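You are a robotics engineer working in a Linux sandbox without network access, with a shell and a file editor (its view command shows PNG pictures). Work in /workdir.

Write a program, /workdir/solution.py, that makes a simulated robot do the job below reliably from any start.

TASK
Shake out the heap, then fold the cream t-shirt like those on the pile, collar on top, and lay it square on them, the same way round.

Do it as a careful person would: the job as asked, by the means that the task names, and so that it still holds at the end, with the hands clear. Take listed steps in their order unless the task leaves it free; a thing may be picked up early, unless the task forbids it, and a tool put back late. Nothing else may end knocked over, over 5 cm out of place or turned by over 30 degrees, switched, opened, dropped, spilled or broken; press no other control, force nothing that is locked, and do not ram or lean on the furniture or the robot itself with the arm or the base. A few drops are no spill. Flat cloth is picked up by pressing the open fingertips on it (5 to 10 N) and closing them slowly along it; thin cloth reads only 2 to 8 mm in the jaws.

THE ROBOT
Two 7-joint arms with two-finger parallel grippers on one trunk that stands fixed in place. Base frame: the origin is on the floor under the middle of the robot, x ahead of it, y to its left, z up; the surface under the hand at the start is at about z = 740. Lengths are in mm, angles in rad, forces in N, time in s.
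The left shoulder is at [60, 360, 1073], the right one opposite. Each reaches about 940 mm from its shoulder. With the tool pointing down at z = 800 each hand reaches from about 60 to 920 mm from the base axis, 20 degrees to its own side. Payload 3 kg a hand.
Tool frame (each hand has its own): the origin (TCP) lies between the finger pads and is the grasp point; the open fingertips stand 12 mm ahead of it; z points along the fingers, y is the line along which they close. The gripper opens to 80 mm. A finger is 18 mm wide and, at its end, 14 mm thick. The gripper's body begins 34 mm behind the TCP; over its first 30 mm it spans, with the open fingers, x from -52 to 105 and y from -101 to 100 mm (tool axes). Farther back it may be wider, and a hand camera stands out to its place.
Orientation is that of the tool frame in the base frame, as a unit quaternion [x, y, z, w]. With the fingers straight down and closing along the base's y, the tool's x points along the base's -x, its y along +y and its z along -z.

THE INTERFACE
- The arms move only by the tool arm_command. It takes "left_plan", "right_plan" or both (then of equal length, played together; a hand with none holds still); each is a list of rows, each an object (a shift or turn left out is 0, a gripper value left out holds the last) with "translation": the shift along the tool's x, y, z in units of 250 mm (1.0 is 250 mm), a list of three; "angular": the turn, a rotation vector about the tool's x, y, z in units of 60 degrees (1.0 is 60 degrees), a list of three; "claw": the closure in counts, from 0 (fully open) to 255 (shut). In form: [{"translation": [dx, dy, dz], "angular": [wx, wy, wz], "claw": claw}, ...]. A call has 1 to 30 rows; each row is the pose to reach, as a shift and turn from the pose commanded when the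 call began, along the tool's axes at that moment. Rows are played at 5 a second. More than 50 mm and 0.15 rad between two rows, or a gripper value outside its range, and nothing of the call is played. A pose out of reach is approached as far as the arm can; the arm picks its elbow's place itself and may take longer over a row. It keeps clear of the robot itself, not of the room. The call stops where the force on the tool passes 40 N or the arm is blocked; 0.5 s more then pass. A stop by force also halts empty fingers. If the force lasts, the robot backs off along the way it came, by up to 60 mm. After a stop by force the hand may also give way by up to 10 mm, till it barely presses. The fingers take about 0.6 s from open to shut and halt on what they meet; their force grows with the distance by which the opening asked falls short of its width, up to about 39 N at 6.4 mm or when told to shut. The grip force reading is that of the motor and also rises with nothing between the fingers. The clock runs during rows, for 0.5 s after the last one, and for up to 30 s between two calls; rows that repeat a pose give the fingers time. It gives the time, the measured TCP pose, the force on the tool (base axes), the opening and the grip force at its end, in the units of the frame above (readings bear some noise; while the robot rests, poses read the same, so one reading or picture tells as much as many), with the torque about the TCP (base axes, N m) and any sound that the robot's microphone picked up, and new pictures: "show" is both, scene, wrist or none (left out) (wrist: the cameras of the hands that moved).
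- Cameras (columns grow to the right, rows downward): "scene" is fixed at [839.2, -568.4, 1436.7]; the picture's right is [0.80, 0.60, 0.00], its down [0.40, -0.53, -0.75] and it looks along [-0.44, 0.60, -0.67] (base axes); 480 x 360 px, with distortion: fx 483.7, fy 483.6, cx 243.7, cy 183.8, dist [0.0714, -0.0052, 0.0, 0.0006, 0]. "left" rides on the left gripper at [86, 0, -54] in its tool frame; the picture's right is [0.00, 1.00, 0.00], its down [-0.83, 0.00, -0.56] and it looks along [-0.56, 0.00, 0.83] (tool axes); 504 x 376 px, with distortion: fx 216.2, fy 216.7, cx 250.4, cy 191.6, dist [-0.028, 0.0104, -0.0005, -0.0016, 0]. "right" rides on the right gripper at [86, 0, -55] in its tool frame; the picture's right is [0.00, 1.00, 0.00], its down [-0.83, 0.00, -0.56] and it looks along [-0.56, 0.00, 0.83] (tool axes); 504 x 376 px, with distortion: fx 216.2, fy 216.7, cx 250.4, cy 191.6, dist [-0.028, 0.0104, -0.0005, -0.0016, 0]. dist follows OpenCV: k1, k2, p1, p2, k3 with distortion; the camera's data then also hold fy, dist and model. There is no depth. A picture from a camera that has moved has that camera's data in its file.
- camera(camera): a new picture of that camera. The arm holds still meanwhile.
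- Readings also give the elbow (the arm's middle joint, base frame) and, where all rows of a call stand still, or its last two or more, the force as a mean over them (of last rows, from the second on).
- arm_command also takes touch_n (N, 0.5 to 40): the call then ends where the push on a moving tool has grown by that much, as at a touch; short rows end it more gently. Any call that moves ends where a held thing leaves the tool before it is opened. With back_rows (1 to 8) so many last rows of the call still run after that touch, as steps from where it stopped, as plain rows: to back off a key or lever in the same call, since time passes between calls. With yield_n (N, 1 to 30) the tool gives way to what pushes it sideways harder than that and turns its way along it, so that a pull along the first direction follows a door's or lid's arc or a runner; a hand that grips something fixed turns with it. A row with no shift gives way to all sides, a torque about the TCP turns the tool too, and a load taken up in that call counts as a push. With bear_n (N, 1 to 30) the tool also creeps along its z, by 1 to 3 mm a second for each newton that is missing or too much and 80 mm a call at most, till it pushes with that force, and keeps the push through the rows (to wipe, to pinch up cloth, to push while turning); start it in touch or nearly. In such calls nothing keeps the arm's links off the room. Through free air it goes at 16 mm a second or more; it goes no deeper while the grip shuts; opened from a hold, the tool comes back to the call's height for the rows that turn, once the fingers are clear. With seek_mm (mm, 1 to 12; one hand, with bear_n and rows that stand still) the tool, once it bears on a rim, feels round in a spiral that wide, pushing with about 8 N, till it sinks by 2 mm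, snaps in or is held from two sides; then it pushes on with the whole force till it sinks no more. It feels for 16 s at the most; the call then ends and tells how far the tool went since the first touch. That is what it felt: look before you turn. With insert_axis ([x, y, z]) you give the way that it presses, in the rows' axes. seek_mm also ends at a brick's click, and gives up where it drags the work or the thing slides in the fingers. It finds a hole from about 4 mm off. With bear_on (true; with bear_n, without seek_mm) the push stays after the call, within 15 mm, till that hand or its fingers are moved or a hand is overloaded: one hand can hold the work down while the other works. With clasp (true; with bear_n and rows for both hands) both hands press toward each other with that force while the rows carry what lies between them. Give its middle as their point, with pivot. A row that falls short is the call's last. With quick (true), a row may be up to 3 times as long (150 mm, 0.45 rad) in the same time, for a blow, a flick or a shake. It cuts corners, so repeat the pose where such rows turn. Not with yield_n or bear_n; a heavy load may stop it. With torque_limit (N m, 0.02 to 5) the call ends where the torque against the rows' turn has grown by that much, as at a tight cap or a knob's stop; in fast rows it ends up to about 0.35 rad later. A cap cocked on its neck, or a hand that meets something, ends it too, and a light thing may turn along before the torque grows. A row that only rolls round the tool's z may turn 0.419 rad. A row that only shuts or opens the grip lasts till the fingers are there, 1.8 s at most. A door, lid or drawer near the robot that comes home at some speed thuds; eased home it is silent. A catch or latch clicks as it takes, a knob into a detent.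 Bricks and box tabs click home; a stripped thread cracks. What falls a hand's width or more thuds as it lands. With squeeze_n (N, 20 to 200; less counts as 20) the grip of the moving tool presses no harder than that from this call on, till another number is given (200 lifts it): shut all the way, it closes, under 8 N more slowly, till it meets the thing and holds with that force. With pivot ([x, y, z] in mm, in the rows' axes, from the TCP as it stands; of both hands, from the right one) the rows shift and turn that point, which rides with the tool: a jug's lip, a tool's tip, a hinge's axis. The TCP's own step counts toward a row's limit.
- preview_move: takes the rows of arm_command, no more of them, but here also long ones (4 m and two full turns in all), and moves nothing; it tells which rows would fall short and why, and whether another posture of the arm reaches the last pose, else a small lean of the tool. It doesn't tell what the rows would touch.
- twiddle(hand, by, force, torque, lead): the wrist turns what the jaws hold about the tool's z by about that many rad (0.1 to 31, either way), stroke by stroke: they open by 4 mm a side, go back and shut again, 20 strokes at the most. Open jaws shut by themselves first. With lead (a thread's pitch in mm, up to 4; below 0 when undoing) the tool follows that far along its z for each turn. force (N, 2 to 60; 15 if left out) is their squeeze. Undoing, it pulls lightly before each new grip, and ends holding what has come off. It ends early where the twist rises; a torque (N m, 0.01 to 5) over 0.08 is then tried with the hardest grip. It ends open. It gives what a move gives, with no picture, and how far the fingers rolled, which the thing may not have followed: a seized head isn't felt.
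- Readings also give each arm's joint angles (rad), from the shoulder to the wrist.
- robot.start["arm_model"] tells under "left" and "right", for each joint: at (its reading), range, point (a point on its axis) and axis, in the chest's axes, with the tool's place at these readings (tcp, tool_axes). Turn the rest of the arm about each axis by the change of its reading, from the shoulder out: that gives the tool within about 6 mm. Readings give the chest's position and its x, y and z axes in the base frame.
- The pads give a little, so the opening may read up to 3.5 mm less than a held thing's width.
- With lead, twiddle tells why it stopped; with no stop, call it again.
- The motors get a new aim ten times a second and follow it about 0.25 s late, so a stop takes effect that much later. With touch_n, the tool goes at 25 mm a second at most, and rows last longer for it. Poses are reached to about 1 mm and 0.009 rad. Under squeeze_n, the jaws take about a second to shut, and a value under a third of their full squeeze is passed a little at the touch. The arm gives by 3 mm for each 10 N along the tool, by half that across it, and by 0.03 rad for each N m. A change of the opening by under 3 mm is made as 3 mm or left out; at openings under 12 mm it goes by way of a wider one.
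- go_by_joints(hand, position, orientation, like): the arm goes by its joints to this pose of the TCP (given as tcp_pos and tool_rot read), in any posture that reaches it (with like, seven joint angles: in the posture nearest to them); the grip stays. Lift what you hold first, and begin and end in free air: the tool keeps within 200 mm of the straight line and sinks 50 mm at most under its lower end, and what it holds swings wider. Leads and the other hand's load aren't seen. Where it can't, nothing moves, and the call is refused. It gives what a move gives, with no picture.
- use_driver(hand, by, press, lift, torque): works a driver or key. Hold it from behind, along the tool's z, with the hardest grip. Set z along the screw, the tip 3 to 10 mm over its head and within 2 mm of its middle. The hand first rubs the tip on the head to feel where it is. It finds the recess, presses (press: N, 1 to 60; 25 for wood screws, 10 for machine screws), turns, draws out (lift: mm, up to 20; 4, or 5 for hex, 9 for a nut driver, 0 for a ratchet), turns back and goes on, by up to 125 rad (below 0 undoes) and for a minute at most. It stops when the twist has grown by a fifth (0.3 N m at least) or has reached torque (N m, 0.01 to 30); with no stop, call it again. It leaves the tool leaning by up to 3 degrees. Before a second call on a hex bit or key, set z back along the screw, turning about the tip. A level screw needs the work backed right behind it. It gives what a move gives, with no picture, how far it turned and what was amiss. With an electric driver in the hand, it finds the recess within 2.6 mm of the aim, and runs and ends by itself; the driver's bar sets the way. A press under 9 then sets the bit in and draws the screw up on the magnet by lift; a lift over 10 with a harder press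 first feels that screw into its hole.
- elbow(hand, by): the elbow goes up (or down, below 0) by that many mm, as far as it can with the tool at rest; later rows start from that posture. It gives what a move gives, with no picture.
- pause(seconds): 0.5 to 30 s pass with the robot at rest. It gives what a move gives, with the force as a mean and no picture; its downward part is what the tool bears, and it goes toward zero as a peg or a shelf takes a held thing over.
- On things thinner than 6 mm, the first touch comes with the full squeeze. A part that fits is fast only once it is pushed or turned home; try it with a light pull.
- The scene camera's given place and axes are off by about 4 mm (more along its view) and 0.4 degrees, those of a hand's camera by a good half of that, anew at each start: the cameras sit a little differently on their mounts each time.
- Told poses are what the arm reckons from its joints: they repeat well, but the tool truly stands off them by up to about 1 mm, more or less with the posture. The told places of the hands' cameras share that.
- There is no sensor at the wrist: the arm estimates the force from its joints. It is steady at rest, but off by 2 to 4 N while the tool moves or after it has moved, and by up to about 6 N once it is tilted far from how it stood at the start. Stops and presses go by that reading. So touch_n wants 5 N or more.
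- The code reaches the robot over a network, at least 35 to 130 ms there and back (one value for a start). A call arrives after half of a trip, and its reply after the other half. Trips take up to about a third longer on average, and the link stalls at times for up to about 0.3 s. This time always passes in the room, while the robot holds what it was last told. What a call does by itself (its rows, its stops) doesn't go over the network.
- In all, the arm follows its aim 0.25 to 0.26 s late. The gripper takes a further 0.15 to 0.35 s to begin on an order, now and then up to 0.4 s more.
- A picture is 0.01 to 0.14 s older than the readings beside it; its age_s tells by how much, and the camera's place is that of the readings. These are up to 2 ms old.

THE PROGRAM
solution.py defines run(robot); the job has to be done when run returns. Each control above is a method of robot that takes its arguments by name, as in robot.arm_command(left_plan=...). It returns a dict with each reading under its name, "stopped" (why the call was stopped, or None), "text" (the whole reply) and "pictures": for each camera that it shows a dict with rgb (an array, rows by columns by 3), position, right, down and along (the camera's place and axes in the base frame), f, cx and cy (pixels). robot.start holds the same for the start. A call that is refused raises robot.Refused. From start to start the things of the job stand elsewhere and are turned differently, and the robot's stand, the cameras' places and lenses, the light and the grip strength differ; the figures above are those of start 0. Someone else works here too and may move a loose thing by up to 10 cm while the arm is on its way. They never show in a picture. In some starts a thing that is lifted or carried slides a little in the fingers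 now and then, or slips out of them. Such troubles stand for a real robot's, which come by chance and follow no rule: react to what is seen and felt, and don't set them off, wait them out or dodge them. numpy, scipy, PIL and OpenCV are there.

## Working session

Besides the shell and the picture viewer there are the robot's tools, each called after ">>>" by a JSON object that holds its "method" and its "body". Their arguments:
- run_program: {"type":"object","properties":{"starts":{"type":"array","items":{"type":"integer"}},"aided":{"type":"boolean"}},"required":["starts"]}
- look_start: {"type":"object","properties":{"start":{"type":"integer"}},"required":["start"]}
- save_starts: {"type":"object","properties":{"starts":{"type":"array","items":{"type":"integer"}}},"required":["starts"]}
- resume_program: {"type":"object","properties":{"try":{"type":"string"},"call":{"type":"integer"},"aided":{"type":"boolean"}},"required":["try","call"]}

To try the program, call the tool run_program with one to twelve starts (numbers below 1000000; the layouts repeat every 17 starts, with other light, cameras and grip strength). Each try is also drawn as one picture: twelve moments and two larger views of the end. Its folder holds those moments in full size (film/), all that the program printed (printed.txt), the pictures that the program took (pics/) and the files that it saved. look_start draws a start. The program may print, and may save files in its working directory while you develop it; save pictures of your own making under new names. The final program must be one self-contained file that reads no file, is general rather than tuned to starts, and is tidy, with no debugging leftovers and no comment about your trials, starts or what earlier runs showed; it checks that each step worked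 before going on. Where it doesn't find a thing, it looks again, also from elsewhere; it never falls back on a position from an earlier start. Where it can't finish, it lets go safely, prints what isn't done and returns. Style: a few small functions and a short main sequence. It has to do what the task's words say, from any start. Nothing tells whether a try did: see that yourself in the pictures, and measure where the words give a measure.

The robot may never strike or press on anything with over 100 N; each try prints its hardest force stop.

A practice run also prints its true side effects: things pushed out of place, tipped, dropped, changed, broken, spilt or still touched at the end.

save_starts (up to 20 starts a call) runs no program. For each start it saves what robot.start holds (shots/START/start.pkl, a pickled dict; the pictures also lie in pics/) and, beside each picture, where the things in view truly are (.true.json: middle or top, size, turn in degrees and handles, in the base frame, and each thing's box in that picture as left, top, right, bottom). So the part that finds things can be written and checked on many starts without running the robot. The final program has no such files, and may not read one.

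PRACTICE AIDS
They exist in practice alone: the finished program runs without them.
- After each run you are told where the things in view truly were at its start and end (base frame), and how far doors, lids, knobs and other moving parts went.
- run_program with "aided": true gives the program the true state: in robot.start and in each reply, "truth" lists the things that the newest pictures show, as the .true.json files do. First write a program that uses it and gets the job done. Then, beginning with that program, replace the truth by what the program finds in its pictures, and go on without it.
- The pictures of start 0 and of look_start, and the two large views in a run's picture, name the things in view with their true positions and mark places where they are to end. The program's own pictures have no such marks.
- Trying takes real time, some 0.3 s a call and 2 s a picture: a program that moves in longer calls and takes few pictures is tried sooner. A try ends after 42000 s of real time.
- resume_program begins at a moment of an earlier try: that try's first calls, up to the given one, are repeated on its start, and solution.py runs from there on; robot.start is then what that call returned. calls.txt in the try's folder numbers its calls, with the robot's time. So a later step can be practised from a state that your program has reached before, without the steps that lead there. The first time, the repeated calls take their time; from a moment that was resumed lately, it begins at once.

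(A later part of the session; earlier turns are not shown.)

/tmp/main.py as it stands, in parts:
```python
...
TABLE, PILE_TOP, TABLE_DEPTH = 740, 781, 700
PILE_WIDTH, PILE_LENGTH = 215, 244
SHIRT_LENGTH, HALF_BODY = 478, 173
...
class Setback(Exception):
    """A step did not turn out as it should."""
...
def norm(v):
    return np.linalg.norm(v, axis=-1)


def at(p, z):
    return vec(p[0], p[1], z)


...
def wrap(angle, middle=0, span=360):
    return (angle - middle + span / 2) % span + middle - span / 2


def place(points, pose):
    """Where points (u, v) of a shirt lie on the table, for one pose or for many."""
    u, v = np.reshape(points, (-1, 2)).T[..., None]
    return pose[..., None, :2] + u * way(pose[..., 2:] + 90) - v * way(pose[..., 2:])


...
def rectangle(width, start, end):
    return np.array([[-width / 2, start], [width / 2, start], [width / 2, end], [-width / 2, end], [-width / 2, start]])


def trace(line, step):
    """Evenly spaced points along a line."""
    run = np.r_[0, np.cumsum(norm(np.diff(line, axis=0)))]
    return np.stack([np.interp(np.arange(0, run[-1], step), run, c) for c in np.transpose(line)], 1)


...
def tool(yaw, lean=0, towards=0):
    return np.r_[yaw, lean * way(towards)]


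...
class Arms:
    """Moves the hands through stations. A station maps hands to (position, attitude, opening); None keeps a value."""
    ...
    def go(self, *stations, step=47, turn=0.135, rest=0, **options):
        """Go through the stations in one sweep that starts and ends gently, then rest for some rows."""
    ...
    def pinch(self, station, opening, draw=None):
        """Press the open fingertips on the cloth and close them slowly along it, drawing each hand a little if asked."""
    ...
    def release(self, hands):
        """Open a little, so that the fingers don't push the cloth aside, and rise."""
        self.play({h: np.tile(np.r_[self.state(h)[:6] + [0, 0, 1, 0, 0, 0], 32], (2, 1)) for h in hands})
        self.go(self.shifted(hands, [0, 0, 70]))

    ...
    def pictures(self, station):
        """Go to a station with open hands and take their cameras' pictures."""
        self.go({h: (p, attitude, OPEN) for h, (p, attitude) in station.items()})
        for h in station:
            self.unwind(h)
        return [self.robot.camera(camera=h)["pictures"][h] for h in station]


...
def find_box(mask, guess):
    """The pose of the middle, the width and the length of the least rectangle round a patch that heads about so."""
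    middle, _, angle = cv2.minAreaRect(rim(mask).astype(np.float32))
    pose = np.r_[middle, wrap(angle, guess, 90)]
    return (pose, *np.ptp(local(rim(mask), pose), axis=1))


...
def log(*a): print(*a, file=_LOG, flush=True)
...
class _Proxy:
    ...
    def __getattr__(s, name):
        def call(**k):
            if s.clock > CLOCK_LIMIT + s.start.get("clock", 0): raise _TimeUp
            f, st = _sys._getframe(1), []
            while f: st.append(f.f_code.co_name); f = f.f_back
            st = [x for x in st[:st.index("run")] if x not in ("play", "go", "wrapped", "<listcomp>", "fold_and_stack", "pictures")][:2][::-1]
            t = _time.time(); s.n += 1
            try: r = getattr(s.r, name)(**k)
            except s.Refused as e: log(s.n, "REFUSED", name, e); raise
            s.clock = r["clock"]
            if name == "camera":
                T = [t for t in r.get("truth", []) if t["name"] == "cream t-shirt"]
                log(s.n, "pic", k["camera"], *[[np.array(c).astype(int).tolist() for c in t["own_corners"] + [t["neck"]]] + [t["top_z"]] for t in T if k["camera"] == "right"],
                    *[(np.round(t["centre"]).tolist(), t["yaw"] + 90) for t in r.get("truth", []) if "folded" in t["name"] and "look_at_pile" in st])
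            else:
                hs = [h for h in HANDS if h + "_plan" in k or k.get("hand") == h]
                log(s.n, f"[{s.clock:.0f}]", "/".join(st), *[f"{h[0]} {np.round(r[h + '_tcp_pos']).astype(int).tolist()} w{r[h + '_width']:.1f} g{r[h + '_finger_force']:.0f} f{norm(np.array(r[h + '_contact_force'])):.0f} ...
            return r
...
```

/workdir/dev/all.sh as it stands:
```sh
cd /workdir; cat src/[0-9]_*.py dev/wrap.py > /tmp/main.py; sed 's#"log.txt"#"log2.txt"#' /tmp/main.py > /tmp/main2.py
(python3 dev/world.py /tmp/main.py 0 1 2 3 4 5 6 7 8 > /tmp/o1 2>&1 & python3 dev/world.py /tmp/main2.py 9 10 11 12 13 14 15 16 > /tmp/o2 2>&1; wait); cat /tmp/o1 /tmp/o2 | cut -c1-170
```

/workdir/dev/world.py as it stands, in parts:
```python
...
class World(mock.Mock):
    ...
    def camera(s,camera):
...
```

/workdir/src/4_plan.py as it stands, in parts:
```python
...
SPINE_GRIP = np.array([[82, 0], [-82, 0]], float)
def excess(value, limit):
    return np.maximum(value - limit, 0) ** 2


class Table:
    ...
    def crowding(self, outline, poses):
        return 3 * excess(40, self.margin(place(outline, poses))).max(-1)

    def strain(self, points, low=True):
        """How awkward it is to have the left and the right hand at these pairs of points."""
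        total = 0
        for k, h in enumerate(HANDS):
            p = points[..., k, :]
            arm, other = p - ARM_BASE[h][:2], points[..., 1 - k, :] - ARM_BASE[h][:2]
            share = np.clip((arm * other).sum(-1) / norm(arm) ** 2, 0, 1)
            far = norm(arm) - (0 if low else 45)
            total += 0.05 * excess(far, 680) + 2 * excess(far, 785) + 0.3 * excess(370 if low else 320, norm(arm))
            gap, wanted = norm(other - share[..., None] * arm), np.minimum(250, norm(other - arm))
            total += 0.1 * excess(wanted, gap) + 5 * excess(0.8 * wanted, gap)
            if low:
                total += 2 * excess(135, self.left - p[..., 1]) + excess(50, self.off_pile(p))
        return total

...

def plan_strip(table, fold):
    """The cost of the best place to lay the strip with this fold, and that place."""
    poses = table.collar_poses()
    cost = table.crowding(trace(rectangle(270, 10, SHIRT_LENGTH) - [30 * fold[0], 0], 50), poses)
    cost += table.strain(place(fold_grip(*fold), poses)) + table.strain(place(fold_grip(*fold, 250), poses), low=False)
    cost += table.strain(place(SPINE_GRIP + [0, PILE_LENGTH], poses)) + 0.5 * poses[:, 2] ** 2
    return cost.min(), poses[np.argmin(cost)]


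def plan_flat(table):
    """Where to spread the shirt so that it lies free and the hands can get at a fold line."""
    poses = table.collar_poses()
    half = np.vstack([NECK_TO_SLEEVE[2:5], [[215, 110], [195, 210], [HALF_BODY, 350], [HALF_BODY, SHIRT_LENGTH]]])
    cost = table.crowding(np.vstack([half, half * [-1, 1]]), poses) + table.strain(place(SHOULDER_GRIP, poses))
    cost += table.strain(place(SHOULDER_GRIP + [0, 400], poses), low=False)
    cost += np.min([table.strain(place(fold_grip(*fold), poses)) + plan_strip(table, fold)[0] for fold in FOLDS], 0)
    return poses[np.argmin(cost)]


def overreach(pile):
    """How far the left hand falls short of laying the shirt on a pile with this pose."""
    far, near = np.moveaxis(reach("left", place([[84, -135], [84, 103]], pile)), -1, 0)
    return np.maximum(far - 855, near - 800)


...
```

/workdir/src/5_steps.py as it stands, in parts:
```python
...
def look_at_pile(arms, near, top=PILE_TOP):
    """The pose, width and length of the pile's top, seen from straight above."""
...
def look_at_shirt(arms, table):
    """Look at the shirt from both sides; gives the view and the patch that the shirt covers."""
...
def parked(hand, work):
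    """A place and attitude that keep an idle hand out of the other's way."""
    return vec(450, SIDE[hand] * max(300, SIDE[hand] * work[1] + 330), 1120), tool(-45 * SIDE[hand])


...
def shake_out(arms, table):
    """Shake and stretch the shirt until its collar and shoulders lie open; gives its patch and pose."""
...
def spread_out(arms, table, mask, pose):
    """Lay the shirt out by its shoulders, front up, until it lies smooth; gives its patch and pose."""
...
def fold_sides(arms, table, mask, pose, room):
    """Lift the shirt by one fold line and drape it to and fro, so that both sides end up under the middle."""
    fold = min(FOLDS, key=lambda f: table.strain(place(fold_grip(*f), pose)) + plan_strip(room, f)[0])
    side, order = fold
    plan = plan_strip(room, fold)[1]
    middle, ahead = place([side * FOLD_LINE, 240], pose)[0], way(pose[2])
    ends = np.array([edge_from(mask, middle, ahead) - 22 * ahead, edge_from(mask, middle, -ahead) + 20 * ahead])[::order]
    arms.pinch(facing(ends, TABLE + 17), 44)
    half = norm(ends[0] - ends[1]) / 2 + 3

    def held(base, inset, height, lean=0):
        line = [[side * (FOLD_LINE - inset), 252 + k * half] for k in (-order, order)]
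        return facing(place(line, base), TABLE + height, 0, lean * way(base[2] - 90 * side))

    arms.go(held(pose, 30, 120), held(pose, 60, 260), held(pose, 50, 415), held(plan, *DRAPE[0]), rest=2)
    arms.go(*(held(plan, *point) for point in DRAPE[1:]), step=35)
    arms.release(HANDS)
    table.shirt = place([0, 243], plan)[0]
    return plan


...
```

View /tmp/a.png

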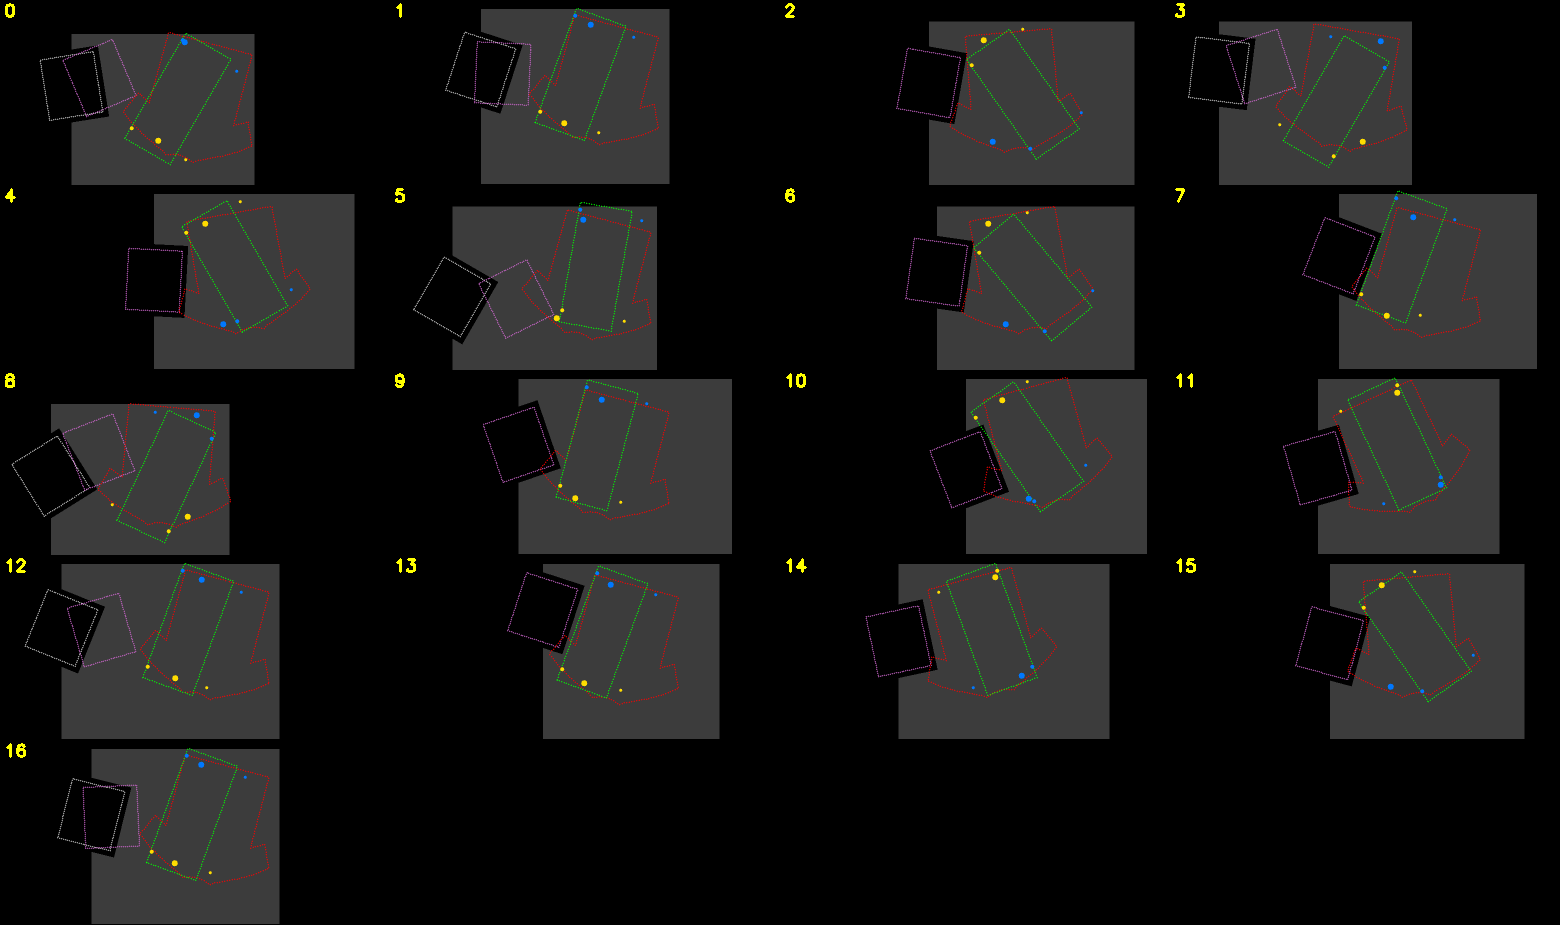

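```bash
cd /workdir && cat > dev/sub.py <<'E'
def sub(f,*pairs):
    s=open(f).read()
    for a,b in pairs:
        assert s.count(a)>=1,(f,a); s=s.replace(a,b)
    open(f,'w').write(s)
E
python3 - <<'E'
exec(open('dev/sub.py').read())
sub('src/4_plan.py',('''def plan_strip(table, fold):''','''def plan_strip(table, fold, room):'''),
("""    cost = table.crowding(trace(rectangle(270, 10, SHIRT_LENGTH) - [30 * fold[0], 0], 50), poses)
""","""    cost = table.crowding(trace(rectangle(270, 10, SHIRT_LENGTH) - [30 * fold[0], 0], 50), poses)
    cost += room.crowding(trace(rectangle(PILE_WIDTH, 10, SHIRT_LENGTH), 50), poses)
"""),("cost += table.strain(place(SPINE_GRIP + [0, PILE_LENGTH], poses))","cost += room.strain(place(SPINE_GRIP + [0, PILE_LENGTH], poses))"),
("plan_strip(table, fold)[0]","plan_strip(table, fold, table)[0]"),
("2 * excess(135, self.left - p[..., 1])","5 * excess(135, self.left - p[..., 1])"))
sub('src/5_steps.py',("plan_strip(room, f)","plan_strip(table, f, room)"),("plan_strip(room, fold)","plan_strip(table, fold, room)"))
sub('dev/wrap.py',('''for t in T if k["camera"] == "right"]''','''for t in T if k["camera"] != "left"]'''))
E
cat > dev/x1.py <<'E'

_shake = Arms.shake
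def _shake_pic(self, *a):
    _shake(self, *a)
    if not MOCK: self.robot.camera(camera="scene")
Arms.shake = _shake_pic
_strip = check_strip
def check_strip(arms, table, guess):
    view, mask = look_at_shirt(arms, table)
    pose, width, length = find_box(mask, guess[2]); log("   fill", mask.sum() * 4 / width / length)
    if width > 290 or length < 420: raise Setback("bad strip")
    return pose
def lay_single(arms, table, strip):
    arms.go({"left": parked("left", strip)})
    arms.pinch({"right": (at(strip, TABLE + 22), tool(strip[2] + 90))}, 50)
    def held(base, v, z, lean=0): return {"right": (at(place([0, v], base)[0], z), tool(base[2] + 90, lean, base[2]))}
    arms.go(held(strip, 0, 860), held(strip, 0, 1066), held(table.pile, -135, PILE_TOP + 285), rest=2)
    p = table.pile[:2] + [-120, 400]
    arms.pictures({"left": (at(p, 960), tool(-60, 40, -60))})
    arms.go(held(table.pile, -135, PILE_TOP + 235), held(table.pile, 85, PILE_TOP + 52, 10), held(table.pile, 103, PILE_TOP + 36, 15), step=35)
    arms.release(["right"])
_two = fold_and_stack
def fold_and_stack(arms, table):
    slide = table.pile[0] > 635 or norm(table.pile[:2] - [498, -436]) < 10
    log("VARIANT slide", slide)
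    if slide or overreach(table.pile) < 0: return _two(arms, table)
    mask, pose = spread_out(arms, table, *shake_out(arms, table))
    strip = fold_sides(arms, table, mask, pose, table)
    lay_single(arms, table, check_strip(arms, table, strip))
    look_at_pile(arms, table.pile[:2], PILE_TOP + 15)
MOCK = "dev/world.py" in " ".join(_sys.argv)
E
sed -i 's#dev/wrap.py > /tmp/main.py#dev/wrap.py $1 > /tmp/main.py#' dev/all.sh; bash dev/all.sh dev/x1.py
```

```text
Traceback (most recent call last):
  File "/tmp/main.py", line 837, in _shake_pic
    if not MOCK: self.robot.camera(camera="scene")
                 ~~~~~~~~~~~~~~~~~^^^^^^^^^^^^^^^^
  File "/tmp/main.py", line 813, in call
    try: r = getattr(s.r, name)(**k)
             ~~~~~~~~~~~~~~~~~~^^^^^
  File "/workdir/dev/world.py", line 40, in camera
    r=super().camera(camera); P,R=kin.fk(camera,s.q[camera]); pic=dict(s.base[camera])
                                                ~~~^^^^^^^^
KeyError: 'scene'
Traceback (most recent call last):
  File "/tmp/main.py", line 837, in _shake_pic
    if not MOCK: self.robot.camera(camera="scene")
                 ~~~~~~~~~~~~~~~~~^^^^^^^^^^^^^^^^
  File "/tmp/main.py", line 813, in call
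    try: r = getattr(s.r, name)(**k)
             ~~~~~~~~~~~~~~~~~~^^^^^
  File "/workdir/dev/world.py", line 40, in camera
    r=super().camera(camera); P,R=kin.fk(camera,s.q[camera]); pic=dict(s.base[camera])
                                                ~~~^^^^^^^^
KeyError: 'scene'
Traceback (most recent call last):
  File "/tmp/main.py", line 837, in _shake_pic
    if not MOCK: self.robot.camera(camera="scene")
                 ~~~~~~~~~~~~~~~~~^^^^^^^^^^^^^^^^
  File "/tmp/main.py", line 813, in call
    try: r = getattr(s.r, name)(**k)
             ~~~~~~~~~~~~~~~~~~^^^^^
  File "/workdir/dev/world.py", line 40, in camera
    r=super().camera(camera); P,R=kin.fk(camera,s.q[camera]); pic=dict(s.base[camera])
                                                ~~~^^^^^^^^
KeyError: 'scene'
Traceback (most recent call last):
  File "/tmp/main.py", line 837, in _shake_pic
    if not MOCK: self.robot.camera(camera="scene")
                 ~~~~~~~~~~~~~~~~~^^^^^^^^^^^^^^^^
  File "/tmp/main.py", line 813, in call
    try: r = getattr(s.r, name)(**k)
             ~~~~~~~~~~~~~~~~~~^^^^^
  File "/workdir/dev/world.py", line 40, in camera
    r=super().camera(camera); P,R=kin.fk(camera,s.q[camera]); pic=dict(s.base[camera])
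                                                ~~~^^^^^^^^
KeyError: 'scene'
Traceback (most recent call last):
  File "/tmp/main.py", line 837, in _shake_pic
    if not MOCK: self.robot.camera(camera="scene")
                 ~~~~~~~~~~~~~~~~~^^^^^^^^^^^^^^^^
  File "/tmp/main.py", line 813, in call
    try: r = getattr(s.r, name)(**k)
             ~~~~~~~~~~~~~~~~~~^^^^^
  File "/workdir/dev/world.py", line 40, in camera
    r=super().camera(camera); P,R=kin.fk(camera,s.q[camera]); pic=dict(s.base[camera])
                                                ~~~^^^^^^^^
KeyError: 'scene'
Traceback (most recent call last):
  File "/tmp/main.py", line 837, in _shake_pic
    if not MOCK: self.robot.camera(camera="scene")
                 ~~~~~~~~~~~~~~~~~^^^^^^^^^^^^^^^^
  File "/tmp/main.py", line 813, in call
    try: r = getattr(s.r, name)(**k)
             ~~~~~~~~~~~~~~~~~~^^^^^
  File "/workdir/dev/world.py", line 40, in camera
    r=super().camera(camera); P,R=kin.fk(camera,s.q[camera]); pic=dict(s.base[camera])
                                                ~~~^^^^^^^^
KeyError: 'scene'
Traceback (most recent call last):
  File "/tmp/main.py", line 837, in _shake_pic
    if not MOCK: self.robot.camera(camera="scene")
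                 ~~~~~~~~~~~~~~~~~^^^^^^^^^^^^^^^^
  File "/tmp/main.py", line 813, in call
    try: r = getattr(s.r, name)(**k)
             ~~~~~~~~~~~~~~~~~~^^^^^
  File "/workdir/dev/world.py", line 40, in camera
    r=super().camera(camera); P,R=kin.fk(camera,s.q[camera]); pic=dict(s.base[camera])
                                                ~~~^^^^^^^^
KeyError: 'scene'
Traceback (most recent call last):
  File "/tmp/main.py", line 837, in _shake_pic
    if not MOCK: self.robot.camera(camera="scene")
                 ~~~~~~~~~~~~~~~~~^^^^^^^^^^^^^^^^
  File "/tmp/main.py", line 813, in call
    try: r = getattr(s.r, name)(**k)
             ~~~~~~~~~~~~~~~~~~^^^^^
  File "/workdir/dev/world.py", line 40, in camera
    r=super().camera(camera); P,R=kin.fk(camera,s.q[camera]); pic=dict(s.base[camera])
                                                ~~~^^^^^^^^
KeyError: 'scene'
Traceback (most recent call last):
  File "/tmp/main.py", line 837, in _shake_pic
    if not MOCK: self.robot.camera(camera="scene")
                 ~~~~~~~~~~~~~~~~~^^^^^^^^^^^^^^^^
  File "/tmp/main.py", line 813, in call
    try: r = getattr(s.r, name)(**k)
             ~~~~~~~~~~~~~~~~~~^^^^^
  File "/workdir/dev/world.py", line 40, in camera
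    r=super().camera(camera); P,R=kin.fk(camera,s.q[camera]); pic=dict(s.base[camera])
                                                ~~~^^^^^^^^
KeyError: 'scene'
FAILED _shake_pic/shake
start 0: 38s 23 calls
FAILED _shake_pic/shake
start 1: 26s 14 calls
FAILED _shake_pic/shake
start 2: 26s 15 calls
FAILED _shake_pic/shake
start 3: 38s 23 calls
FAILED _shake_pic/shake
start 4: 28s 15 calls
FAILED _shake_pic/shake
start 5: 38s 23 calls
FAILED _shake_pic/shake
start 6: 28s 15 calls
FAILED _shake_pic/shake
start 7: 29s 15 calls
FAILED _shake_pic/shake
start 8: 39s 23 calls
Traceback (most recent call last):
  File "/tmp/main2.py", line 837, in _shake_pic
    if not MOCK: self.robot.camera(camera="scene")
                 ~~~~~~~~~~~~~~~~~^^^^^^^^^^^^^^^^
  File "/tmp/main2.py", line 813, in call
    try: r = getattr(s.r, name)(**k)
             ~~~~~~~~~~~~~~~~~~^^^^^
  File "/workdir/dev/world.py", line 40, in camera
    r=super().camera(camera); P,R=kin.fk(camera,s.q[camera]); pic=dict(s.base[camera])
                                                ~~~^^^^^^^^
KeyError: 'scene'
Traceback (most recent call last):
  File "/tmp/main2.py", line 837, in _shake_pic
    if not MOCK: self.robot.camera(camera="scene")
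                 ~~~~~~~~~~~~~~~~~^^^^^^^^^^^^^^^^
  File "/tmp/main2.py", line 813, in call
    try: r = getattr(s.r, name)(**k)
             ~~~~~~~~~~~~~~~~~~^^^^^
  File "/workdir/dev/world.py", line 40, in camera
    r=super().camera(camera); P,R=kin.fk(camera,s.q[camera]); pic=dict(s.base[camera])
                                                ~~~^^^^^^^^
KeyError: 'scene'
Traceback (most recent call last):
  File "/tmp/main2.py", line 837, in _shake_pic
    if not MOCK: self.robot.camera(camera="scene")
                 ~~~~~~~~~~~~~~~~~^^^^^^^^^^^^^^^^
  File "/tmp/main2.py", line 813, in call
    try: r = getattr(s.r, name)(**k)
             ~~~~~~~~~~~~~~~~~~^^^^^
  File "/workdir/dev/world.py", line 40, in camera
    r=super().camera(camera); P,R=kin.fk(camera,s.q[camera]); pic=dict(s.base[camera])
                                                ~~~^^^^^^^^
KeyError: 'scene'
Traceback (most recent call last):
  File "/tmp/main2.py", line 837, in _shake_pic
    if not MOCK: self.robot.camera(camera="scene")
                 ~~~~~~~~~~~~~~~~~^^^^^^^^^^^^^^^^
  File "/tmp/main2.py", line 813, in call
    try: r = getattr(s.r, name)(**k)
             ~~~~~~~~~~~~~~~~~~^^^^^
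  File "/workdir/dev/world.py", line 40, in camera
    r=super().camera(camera); P,R=kin.fk(camera,s.q[camera]); pic=dict(s.base[camera])
                                                ~~~^^^^^^^^
KeyError: 'scene'
Traceback (most recent call last):
  File "/tmp/main2.py", line 837, in _shake_pic
    if not MOCK: self.robot.camera(camera="scene")
                 ~~~~~~~~~~~~~~~~~^^^^^^^^^^^^^^^^
  File "/tmp/main2.py", line 813, in call
    try: r = getattr(s.r, name)(**k)
             ~~~~~~~~~~~~~~~~~~^^^^^
  File "/workdir/dev/world.py", line 40, in camera
    r=super().camera(camera); P,R=kin.fk(camera,s.q[camera]); pic=dict(s.base[camera])
                                                ~~~^^^^^^^^
KeyError: 'scene'
Traceback (most recent call last):
  File "/tmp/main2.py", line 837, in _shake_pic
    if not MOCK: self.robot.camera(camera="scene")
                 ~~~~~~~~~~~~~~~~~^^^^^^^^^^^^^^^^
  File "/tmp/main2.py", line 813, in call
    try: r = getattr(s.r, name)(**k)
             ~~~~~~~~~~~~~~~~~~^^^^^
  File "/workdir/dev/world.py", line 40, in camera
    r=super().camera(camera); P,R=kin.fk(camera,s.q[camera]); pic=dict(s.base[camera])
                                                ~~~^^^^^^^^
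KeyError: 'scene'
Traceback (most recent call last):
  File "/tmp/main2.py", line 837, in _shake_pic
    if not MOCK: self.robot.camera(camera="scene")
                 ~~~~~~~~~~~~~~~~~^^^^^^^^^^^^^^^^
  File "/tmp/main2.py", line 813, in call
    try: r = getattr(s.r, name)(**k)
             ~~~~~~~~~~~~~~~~~~^^^^^
  File "/workdir/dev/world.py", line 40, in camera
    r=super().camera(camera); P,R=kin.fk(camera,s.q[camera]); pic=dict(s.base[camera])
                                                ~~~^^^^^^^^
KeyError: 'scene'
Traceback (most recent call last):
  File "/tmp/main2.py", line 837, in _shake_pic
    if not MOCK: self.robot.camera(camera="scene")
                 ~~~~~~~~~~~~~~~~~^^^^^^^^^^^^^^^^
  File "/tmp/main2.py", line 813, in call
    try: r = getattr(s.r, name)(**k)
             ~~~~~~~~~~~~~~~~~~^^^^^
  File "/workdir/dev/world.py", line 40, in camera
    r=super().camera(camera); P,R=kin.fk(camera,s.q[camera]); pic=dict(s.base[camera])
                                                ~~~^^^^^^^^
KeyError: 'scene'
FAILED _shake_pic/shake
start 9: 26s 14 calls
FAILED _shake_pic/shake
start 10: 29s 15 calls
FAILED _shake_pic/shake
start 11: 26s 14 calls
FAILED _shake_pic/shake
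start 12: 37s 23 calls
FAILED _shake_pic/shake
start 13: 27s 15 calls
FAILED _shake_pic/shake
start 14: 27s 15 calls
FAILED _shake_pic/shake
start 15: 28s 15 calls
FAILED _shake_pic/shake
start 16: 26s 14 calls
```

```bash
cd /workdir && ls -la . src dev && wc -l src/*.py && cat src/1_base.py src/2_arms.py
```

```text
.:
total 48
drwxr-xr-x   9 agent agent 4096 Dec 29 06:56 .
drwxr-xr-x  22 root  root  4096 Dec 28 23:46 ..
drwxr-xr-x   2 agent agent 4096 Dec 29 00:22 __pycache__
drwxr-xr-x   2 agent agent 4096 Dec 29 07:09 dev
-rw-r--r--   1 agent agent    0 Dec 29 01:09 log.txt
-rw-r--r--   1 agent agent  747 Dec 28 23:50 mont.py
drwxr-xr-x   2 agent agent 4096 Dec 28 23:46 pics
drwxr-xr-x 100 agent agent 4096 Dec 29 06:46 runs
drwxr-xr-x  42 agent agent 4096 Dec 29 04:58 shots
-rw-r--r--   1 agent agent 7774 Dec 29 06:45 solution.py
drwxr-xr-x   2 agent agent 4096 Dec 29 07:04 src
drwxr-xr-x   3 agent agent 4096 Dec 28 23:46 start0

dev:
total 152
drwxr-xr-x 2 agent agent 4096 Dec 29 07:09 .
drwxr-xr-x 9 agent agent 4096 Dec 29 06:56 ..
-rw-r--r-- 1 agent agent  400 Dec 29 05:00 aid.py
-rw-r--r-- 1 agent agent  307 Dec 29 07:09 all.sh
-rw-r--r-- 1 agent agent 5464 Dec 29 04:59 base.py
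-rw-r--r-- 1 agent agent  534 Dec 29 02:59 dry.py
-rw-r--r-- 1 agent agent  742 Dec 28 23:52 e1.py
-rw-r--r-- 1 agent agent 1326 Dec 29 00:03 e2.py
-rw-r--r-- 1 agent agent 2747 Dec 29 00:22 e3.py
-rw-r--r-- 1 agent agent 7558 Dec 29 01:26 e4.py
-rw-r--r-- 1 agent agent 1150 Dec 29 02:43 e5.py
-rw-r--r-- 1 agent agent 8658 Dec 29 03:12 e6.py
-rw-r--r-- 1 agent agent 9531 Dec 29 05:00 e7.py
-rw-r--r-- 1 agent agent 2310 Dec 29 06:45 e8.py
-rw-r--r-- 1 agent agent 1571 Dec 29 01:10 kin.py
-rw-r--r-- 1 agent agent  810 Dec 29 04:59 lib.py
-rw-r--r-- 1 agent agent 1745 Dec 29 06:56 lib2.py
-rw-r--r-- 1 agent agent  630 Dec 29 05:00 mkvar.py
-rw-r--r-- 1 agent agent 5304 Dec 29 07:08 mock.py
-rw-r--r-- 1 agent agent 5554 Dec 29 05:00 see.py
-rw-r--r-- 1 agent agent  736 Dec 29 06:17 stage.py
-rw-r--r-- 1 agent agent  140 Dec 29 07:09 sub.py
-rw-r--r-- 1 agent agent  345 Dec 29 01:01 tops.py
-rw-r--r-- 1 agent agent  344 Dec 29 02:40 tv.py
-rw-r--r-- 1 agent agent  807 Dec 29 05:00 var.py
-rw-r--r-- 1 agent agent 1567 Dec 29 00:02 vis.py
-rw-r--r-- 1 agent agent 4704 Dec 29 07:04 world.py
-rw-r--r-- 1 agent agent 2736 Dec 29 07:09 wrap.py
-rw-r--r-- 1 agent agent 1585 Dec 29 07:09 x1.py

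src:
total 52
drwxr-xr-x 2 agent agent  4096 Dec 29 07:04 .
drwxr-xr-x 9 agent agent  4096 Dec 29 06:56 ..
-rw-r--r-- 1 agent agent  2330 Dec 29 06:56 1_base.py
-rw-r--r-- 1 agent agent  7464 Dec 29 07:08 2_arms.py
-rw-r--r-- 1 agent agent  8003 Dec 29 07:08 3_see.py
-rw-r--r-- 1 agent agent  5333 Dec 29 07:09 4_plan.py
-rw-r--r-- 1 agent agent 12782 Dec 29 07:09 5_steps.py
   79 src/1_base.py
  150 src/2_arms.py
  171 src/3_see.py
  111 src/4_plan.py
  272 src/5_steps.py
  783 total
"""Shake out the cream t-shirt, fold it and lay it square on the pile.

Lengths are in mm and angles in degrees. A pose on the table is (x, y, heading of the collar).
A point of the shirt is (u, v): u to the left of its middle, v down from the collar.
An attitude of a hand is (yaw, lean along x, lean along y), all 0 for fingers straight down.
"""
import cv2
import numpy as np
from scipy import ndimage
from scipy.spatial.transform import Rotation

HANDS = ("left", "right")
SIDE = {"left": 1, "right": -1}
OTHER = {"left": "right", "right": "left"}
ARM_BASE = {h: np.array([60, 360 * SIDE[h], 1073.0]) for h in HANDS}
OPEN, SHUT = 80, 0

TABLE, PILE_TOP, TABLE_DEPTH = 740, 781, 700
PILE_WIDTH, PILE_LENGTH = 215, 244
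SHIRT_LENGTH, HALF_BODY = 478, 173
NECK_TO_SLEEVE = np.array([[0, 15], [30, 12], [56, 1], [72, 13], [160, 54], [215, 86], [267, 125], [226, 214]], float)


class Setback(Exception):
    """A step did not turn out as it should."""


# ---------------------------------------------------------------- geometry

def vec(*values):
    return np.array(values, float)


def norm(v):
    return np.linalg.norm(v, axis=-1)


def at(p, z):
    return vec(p[0], p[1], z)


def way(angle):
    return np.stack([np.cos(np.radians(angle)), np.sin(np.radians(angle))], -1)


def heading(d):
    return np.degrees(np.arctan2(d[..., 1], d[..., 0]))


def wrap(angle, middle=0, span=360):
    return (angle - middle + span / 2) % span + middle - span / 2


def place(points, pose):
    """Where points (u, v) of a shirt lie on the table, for one pose or for many."""
    u, v = np.reshape(points, (-1, 2)).T[..., None]
    return pose[..., None, :2] + u * way(pose[..., 2:] + 90) - v * way(pose[..., 2:])


def local(points, pose):
    """The (u, v) of points on the table."""
    d = points - pose[:2]
    return d @ way(pose[2] + 90), -d @ way(pose[2])


def rectangle(width, start, end):
    return np.array([[-width / 2, start], [width / 2, start], [width / 2, end], [-width / 2, end], [-width / 2, start]])


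def trace(line, step):
    """Evenly spaced points along a line."""
    run = np.r_[0, np.cumsum(norm(np.diff(line, axis=0)))]
    return np.stack([np.interp(np.arange(0, run[-1], step), run, c) for c in np.transpose(line)], 1)


def grid(*ranges):
    return np.stack(np.meshgrid(*ranges, indexing="ij"), -1)


# ---------------------------------------------------------------- moving

def tool(yaw, lean=0, towards=0):
    return np.r_[yaw, lean * way(towards)]


def rotation(attitude):
    yaw, ahead, aside = attitude
    return Rotation.from_rotvec([aside, -ahead, 0], degrees=True) * Rotation.from_euler("yz", [180, yaw], degrees=True)


def reach(hand, p):
    return norm(p[..., :2] - ARM_BASE[hand][:2])


def easy_yaw(hand, p):
    """The middle of the wrist's range."""
    return heading(p[:2] - ARM_BASE[hand][:2]) - 45 * SIDE[hand]


def feasible(hand, p, attitude):
    """The attitude, turned into the wrist's range and leaned as far as the arm needs to get to p."""
    middle, d = easy_yaw(hand, p), p - ARM_BASE[hand]
    attitude = np.r_[middle + np.clip(wrap(attitude[0] - middle), -140, 140), attitude[1:]]
    for _ in range(70):
        axis = rotation(attitude).apply([0, 0, 1])
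        to_wrist = np.hypot(d @ axis - 210, norm(np.cross(d, axis)) - 88)
        if 238 <= to_wrist <= 695:
            break
        attitude[1:] += way(heading(d)) * (1 if to_wrist > 695 else -1)
    return attitude


class Arms:
    """Moves the hands through stations. A station maps hands to (position, attitude, opening); None keeps a value."""

    def __init__(self, robot):
        self.robot, self.reading = robot, robot.start
        self.yaw = {h: easy_yaw(h, self.position(h)) for h in HANDS}
        self.opening = {h: OPEN for h in HANDS}

    def position(self, hand):
        return np.array(self.reading[hand + "_tcp_pos"], float)

    def orientation(self, hand):
        return Rotation.from_quat(self.reading[hand + "_tool_rot"])

    def state(self, hand):
        """Position, attitude and opening in one row."""
        axis = self.orientation(hand).apply([0, 0, 1])
        attitude = tool(0, np.degrees(np.arccos(min(-axis[2], 1))), heading(axis))
        roll = (rotation(attitude).inv() * self.orientation(hand)).as_rotvec(degrees=True)[2]
        return np.r_[self.position(hand), wrap(-roll, self.yaw[hand]), attitude[1:], self.opening[hand]]

    def holds(self, hand):
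        return self.opening[hand] == SHUT and self.reading[hand + "_width"] > 1

    def plan(self, hand, rows):
        back = self.orientation(hand).inv()
        return [{"translation": (back.apply(row[:3] - self.position(hand)) / 250).tolist(),
                 "angular": ((back * rotation(row[3:6])).as_rotvec(degrees=True) / 60).tolist(),
                 "claw": round(255 * (1 - row[6] / OPEN))} for row in rows]

    def play(self, paths, **options):
        """Play rows like those of state(), and check that the hands got there with what they held."""
        for first in range(0, max(map(len, paths.values())), 30):
            part = {h: rows[first:first + 30] for h, rows in paths.items()}
            try:
                self.reading = self.robot.arm_command(**{h + "_plan": self.plan(h, part[h]) for h in part}, **options)
            except self.robot.Refused as refusal:
                raise Setback(f"a move was refused: {refusal}")
            for h, rows in part.items():
                nearest = rows[np.argmin(norm(rows[::-1, :3] - self.position(h))) * -1 - 1]
                self.yaw[h], self.opening[h] = nearest[3], rows[-1, 6]
            if any(self.opening[h] == SHUT and not self.holds(h) for h in part):
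                raise Setback("a hand does not hold the shirt")
            if self.reading["stopped"] and "touch_n" in options:
                return
            if self.reading["stopped"] or any(norm(self.position(h) - part[h][-1, :3]) > 25 for h in part):
                raise Setback(f"a move ended early: {self.reading['stopped'] or 'out of reach'}")

    def go(self, *stations, step=47, turn=0.135, rest=0, **options):
        """Go through the stations in one sweep that starts and ends gently, then rest for some rows."""
        routes = {h: [self.state(h)] for h in HANDS if any(h in station for station in stations)}
        marks = [0]
        for station in stations:
            rows = 1e-3
            for h, route in routes.items():
                start, goal = route[-1], route[-1].copy()
                for part, value in zip((slice(0, 3), slice(3, 6), 6), station.get(h, ())):
                    if value is not None:
                        goal[part] = value
                goal[3:6] = feasible(h, goal[:3], goal[3:6])
                turns = [rotation(a) for a in np.linspace(start[3:6], goal[3:6], 9)]
                swing = 8 * max((a.inv() * b).magnitude() for a, b in zip(turns, turns[1:]))
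                rows = max(rows, norm(goal[:3] - start[:3]) / step, swing / turn)
                route.append(goal)
            marks.append(marks[-1] + rows)
        pace = np.r_[0.35, 0.7, np.ones(max(int(np.ceil(marks[-1])) - 2, 0)), 0.65, 0.3]
        times = marks[-1] * np.r_[np.cumsum(pace) / pace.sum(), np.ones(rest)]
        self.play({h: np.stack([np.interp(times, marks, c) for c in np.transpose(route)], 1) for h, route in routes.items()},
                  **options)

    def shifted(self, hands, shift):
        return {h: (self.position(h) + shift,) for h in hands}

    def shake(self, hands, stroke, times):
        swing = np.outer([1, 1, 0, 0] * times + [0], np.r_[stroke, 0, 0, 0, 0])
        self.play({h: self.state(h) + swing for h in hands}, quick=True)

    def pinch(self, station, opening, draw=None):
        """Press the open fingertips on the cloth and close them slowly along it, drawing each hand a little if asked."""
        self.go(*({h: (p + [0, 0, up], attitude, opening) for h, (p, attitude) in station.items()} for up in (80, 13)))
        closed = vec(0, 0, 0, 0, 0.25, 0.5, 0.75, 1)
        paths = {}
        for h, (p, _) in station.items():
            paths[h] = np.r_[p, self.state(h)[3:6], opening] + np.outer(closed, np.r_[draw[h] if draw else (0, 0), 0, 0, 0, 0, -opening])
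            paths[h][0, 2] += 5
        self.play(paths, bear_n=7.5)

    def release(self, hands):
        """Open a little, so that the fingers don't push the cloth aside, and rise."""
        self.play({h: np.tile(np.r_[self.state(h)[:6] + [0, 0, 1, 0, 0, 0], 32], (2, 1)) for h in hands})
        self.go(self.shifted(hands, [0, 0, 70]))

    def unwind(self, hand):
        """Bring an elbow that has drifted sideways back on top."""
        joints = np.array(self.reading[hand + "_joint angles"])
        if abs(joints[2]) > 0.5:
            like = np.r_[joints[0] + joints[2], joints[1], 0, joints[3], 0, joints[5:]]
            try:
                self.reading = self.robot.go_by_joints(hand=hand, position=self.position(hand).tolist(),
                                                       orientation=self.orientation(hand).as_quat().tolist(), like=like.tolist())
            except self.robot.Refused:
                pass

    def pictures(self, station):
        """Go to a station with open hands and take their cameras' pictures."""
        self.go({h: (p, attitude, OPEN) for h, (p, attitude) in station.items()})
        for h in station:
            self.unwind(h)
        return [self.robot.camera(camera=h)["pictures"][h] for h in station]


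def facing(points, z, splay=0, lean=(0, 0)):
    """A station with the left and the right hand at two points, their jaws closing across the line between them."""
    inward = heading(points[::-1] - points)
    return {h: (at(p, z), tool(a, splay, a) + np.r_[0, lean]) for h, p, a in zip(HANDS, points, inward)}
```

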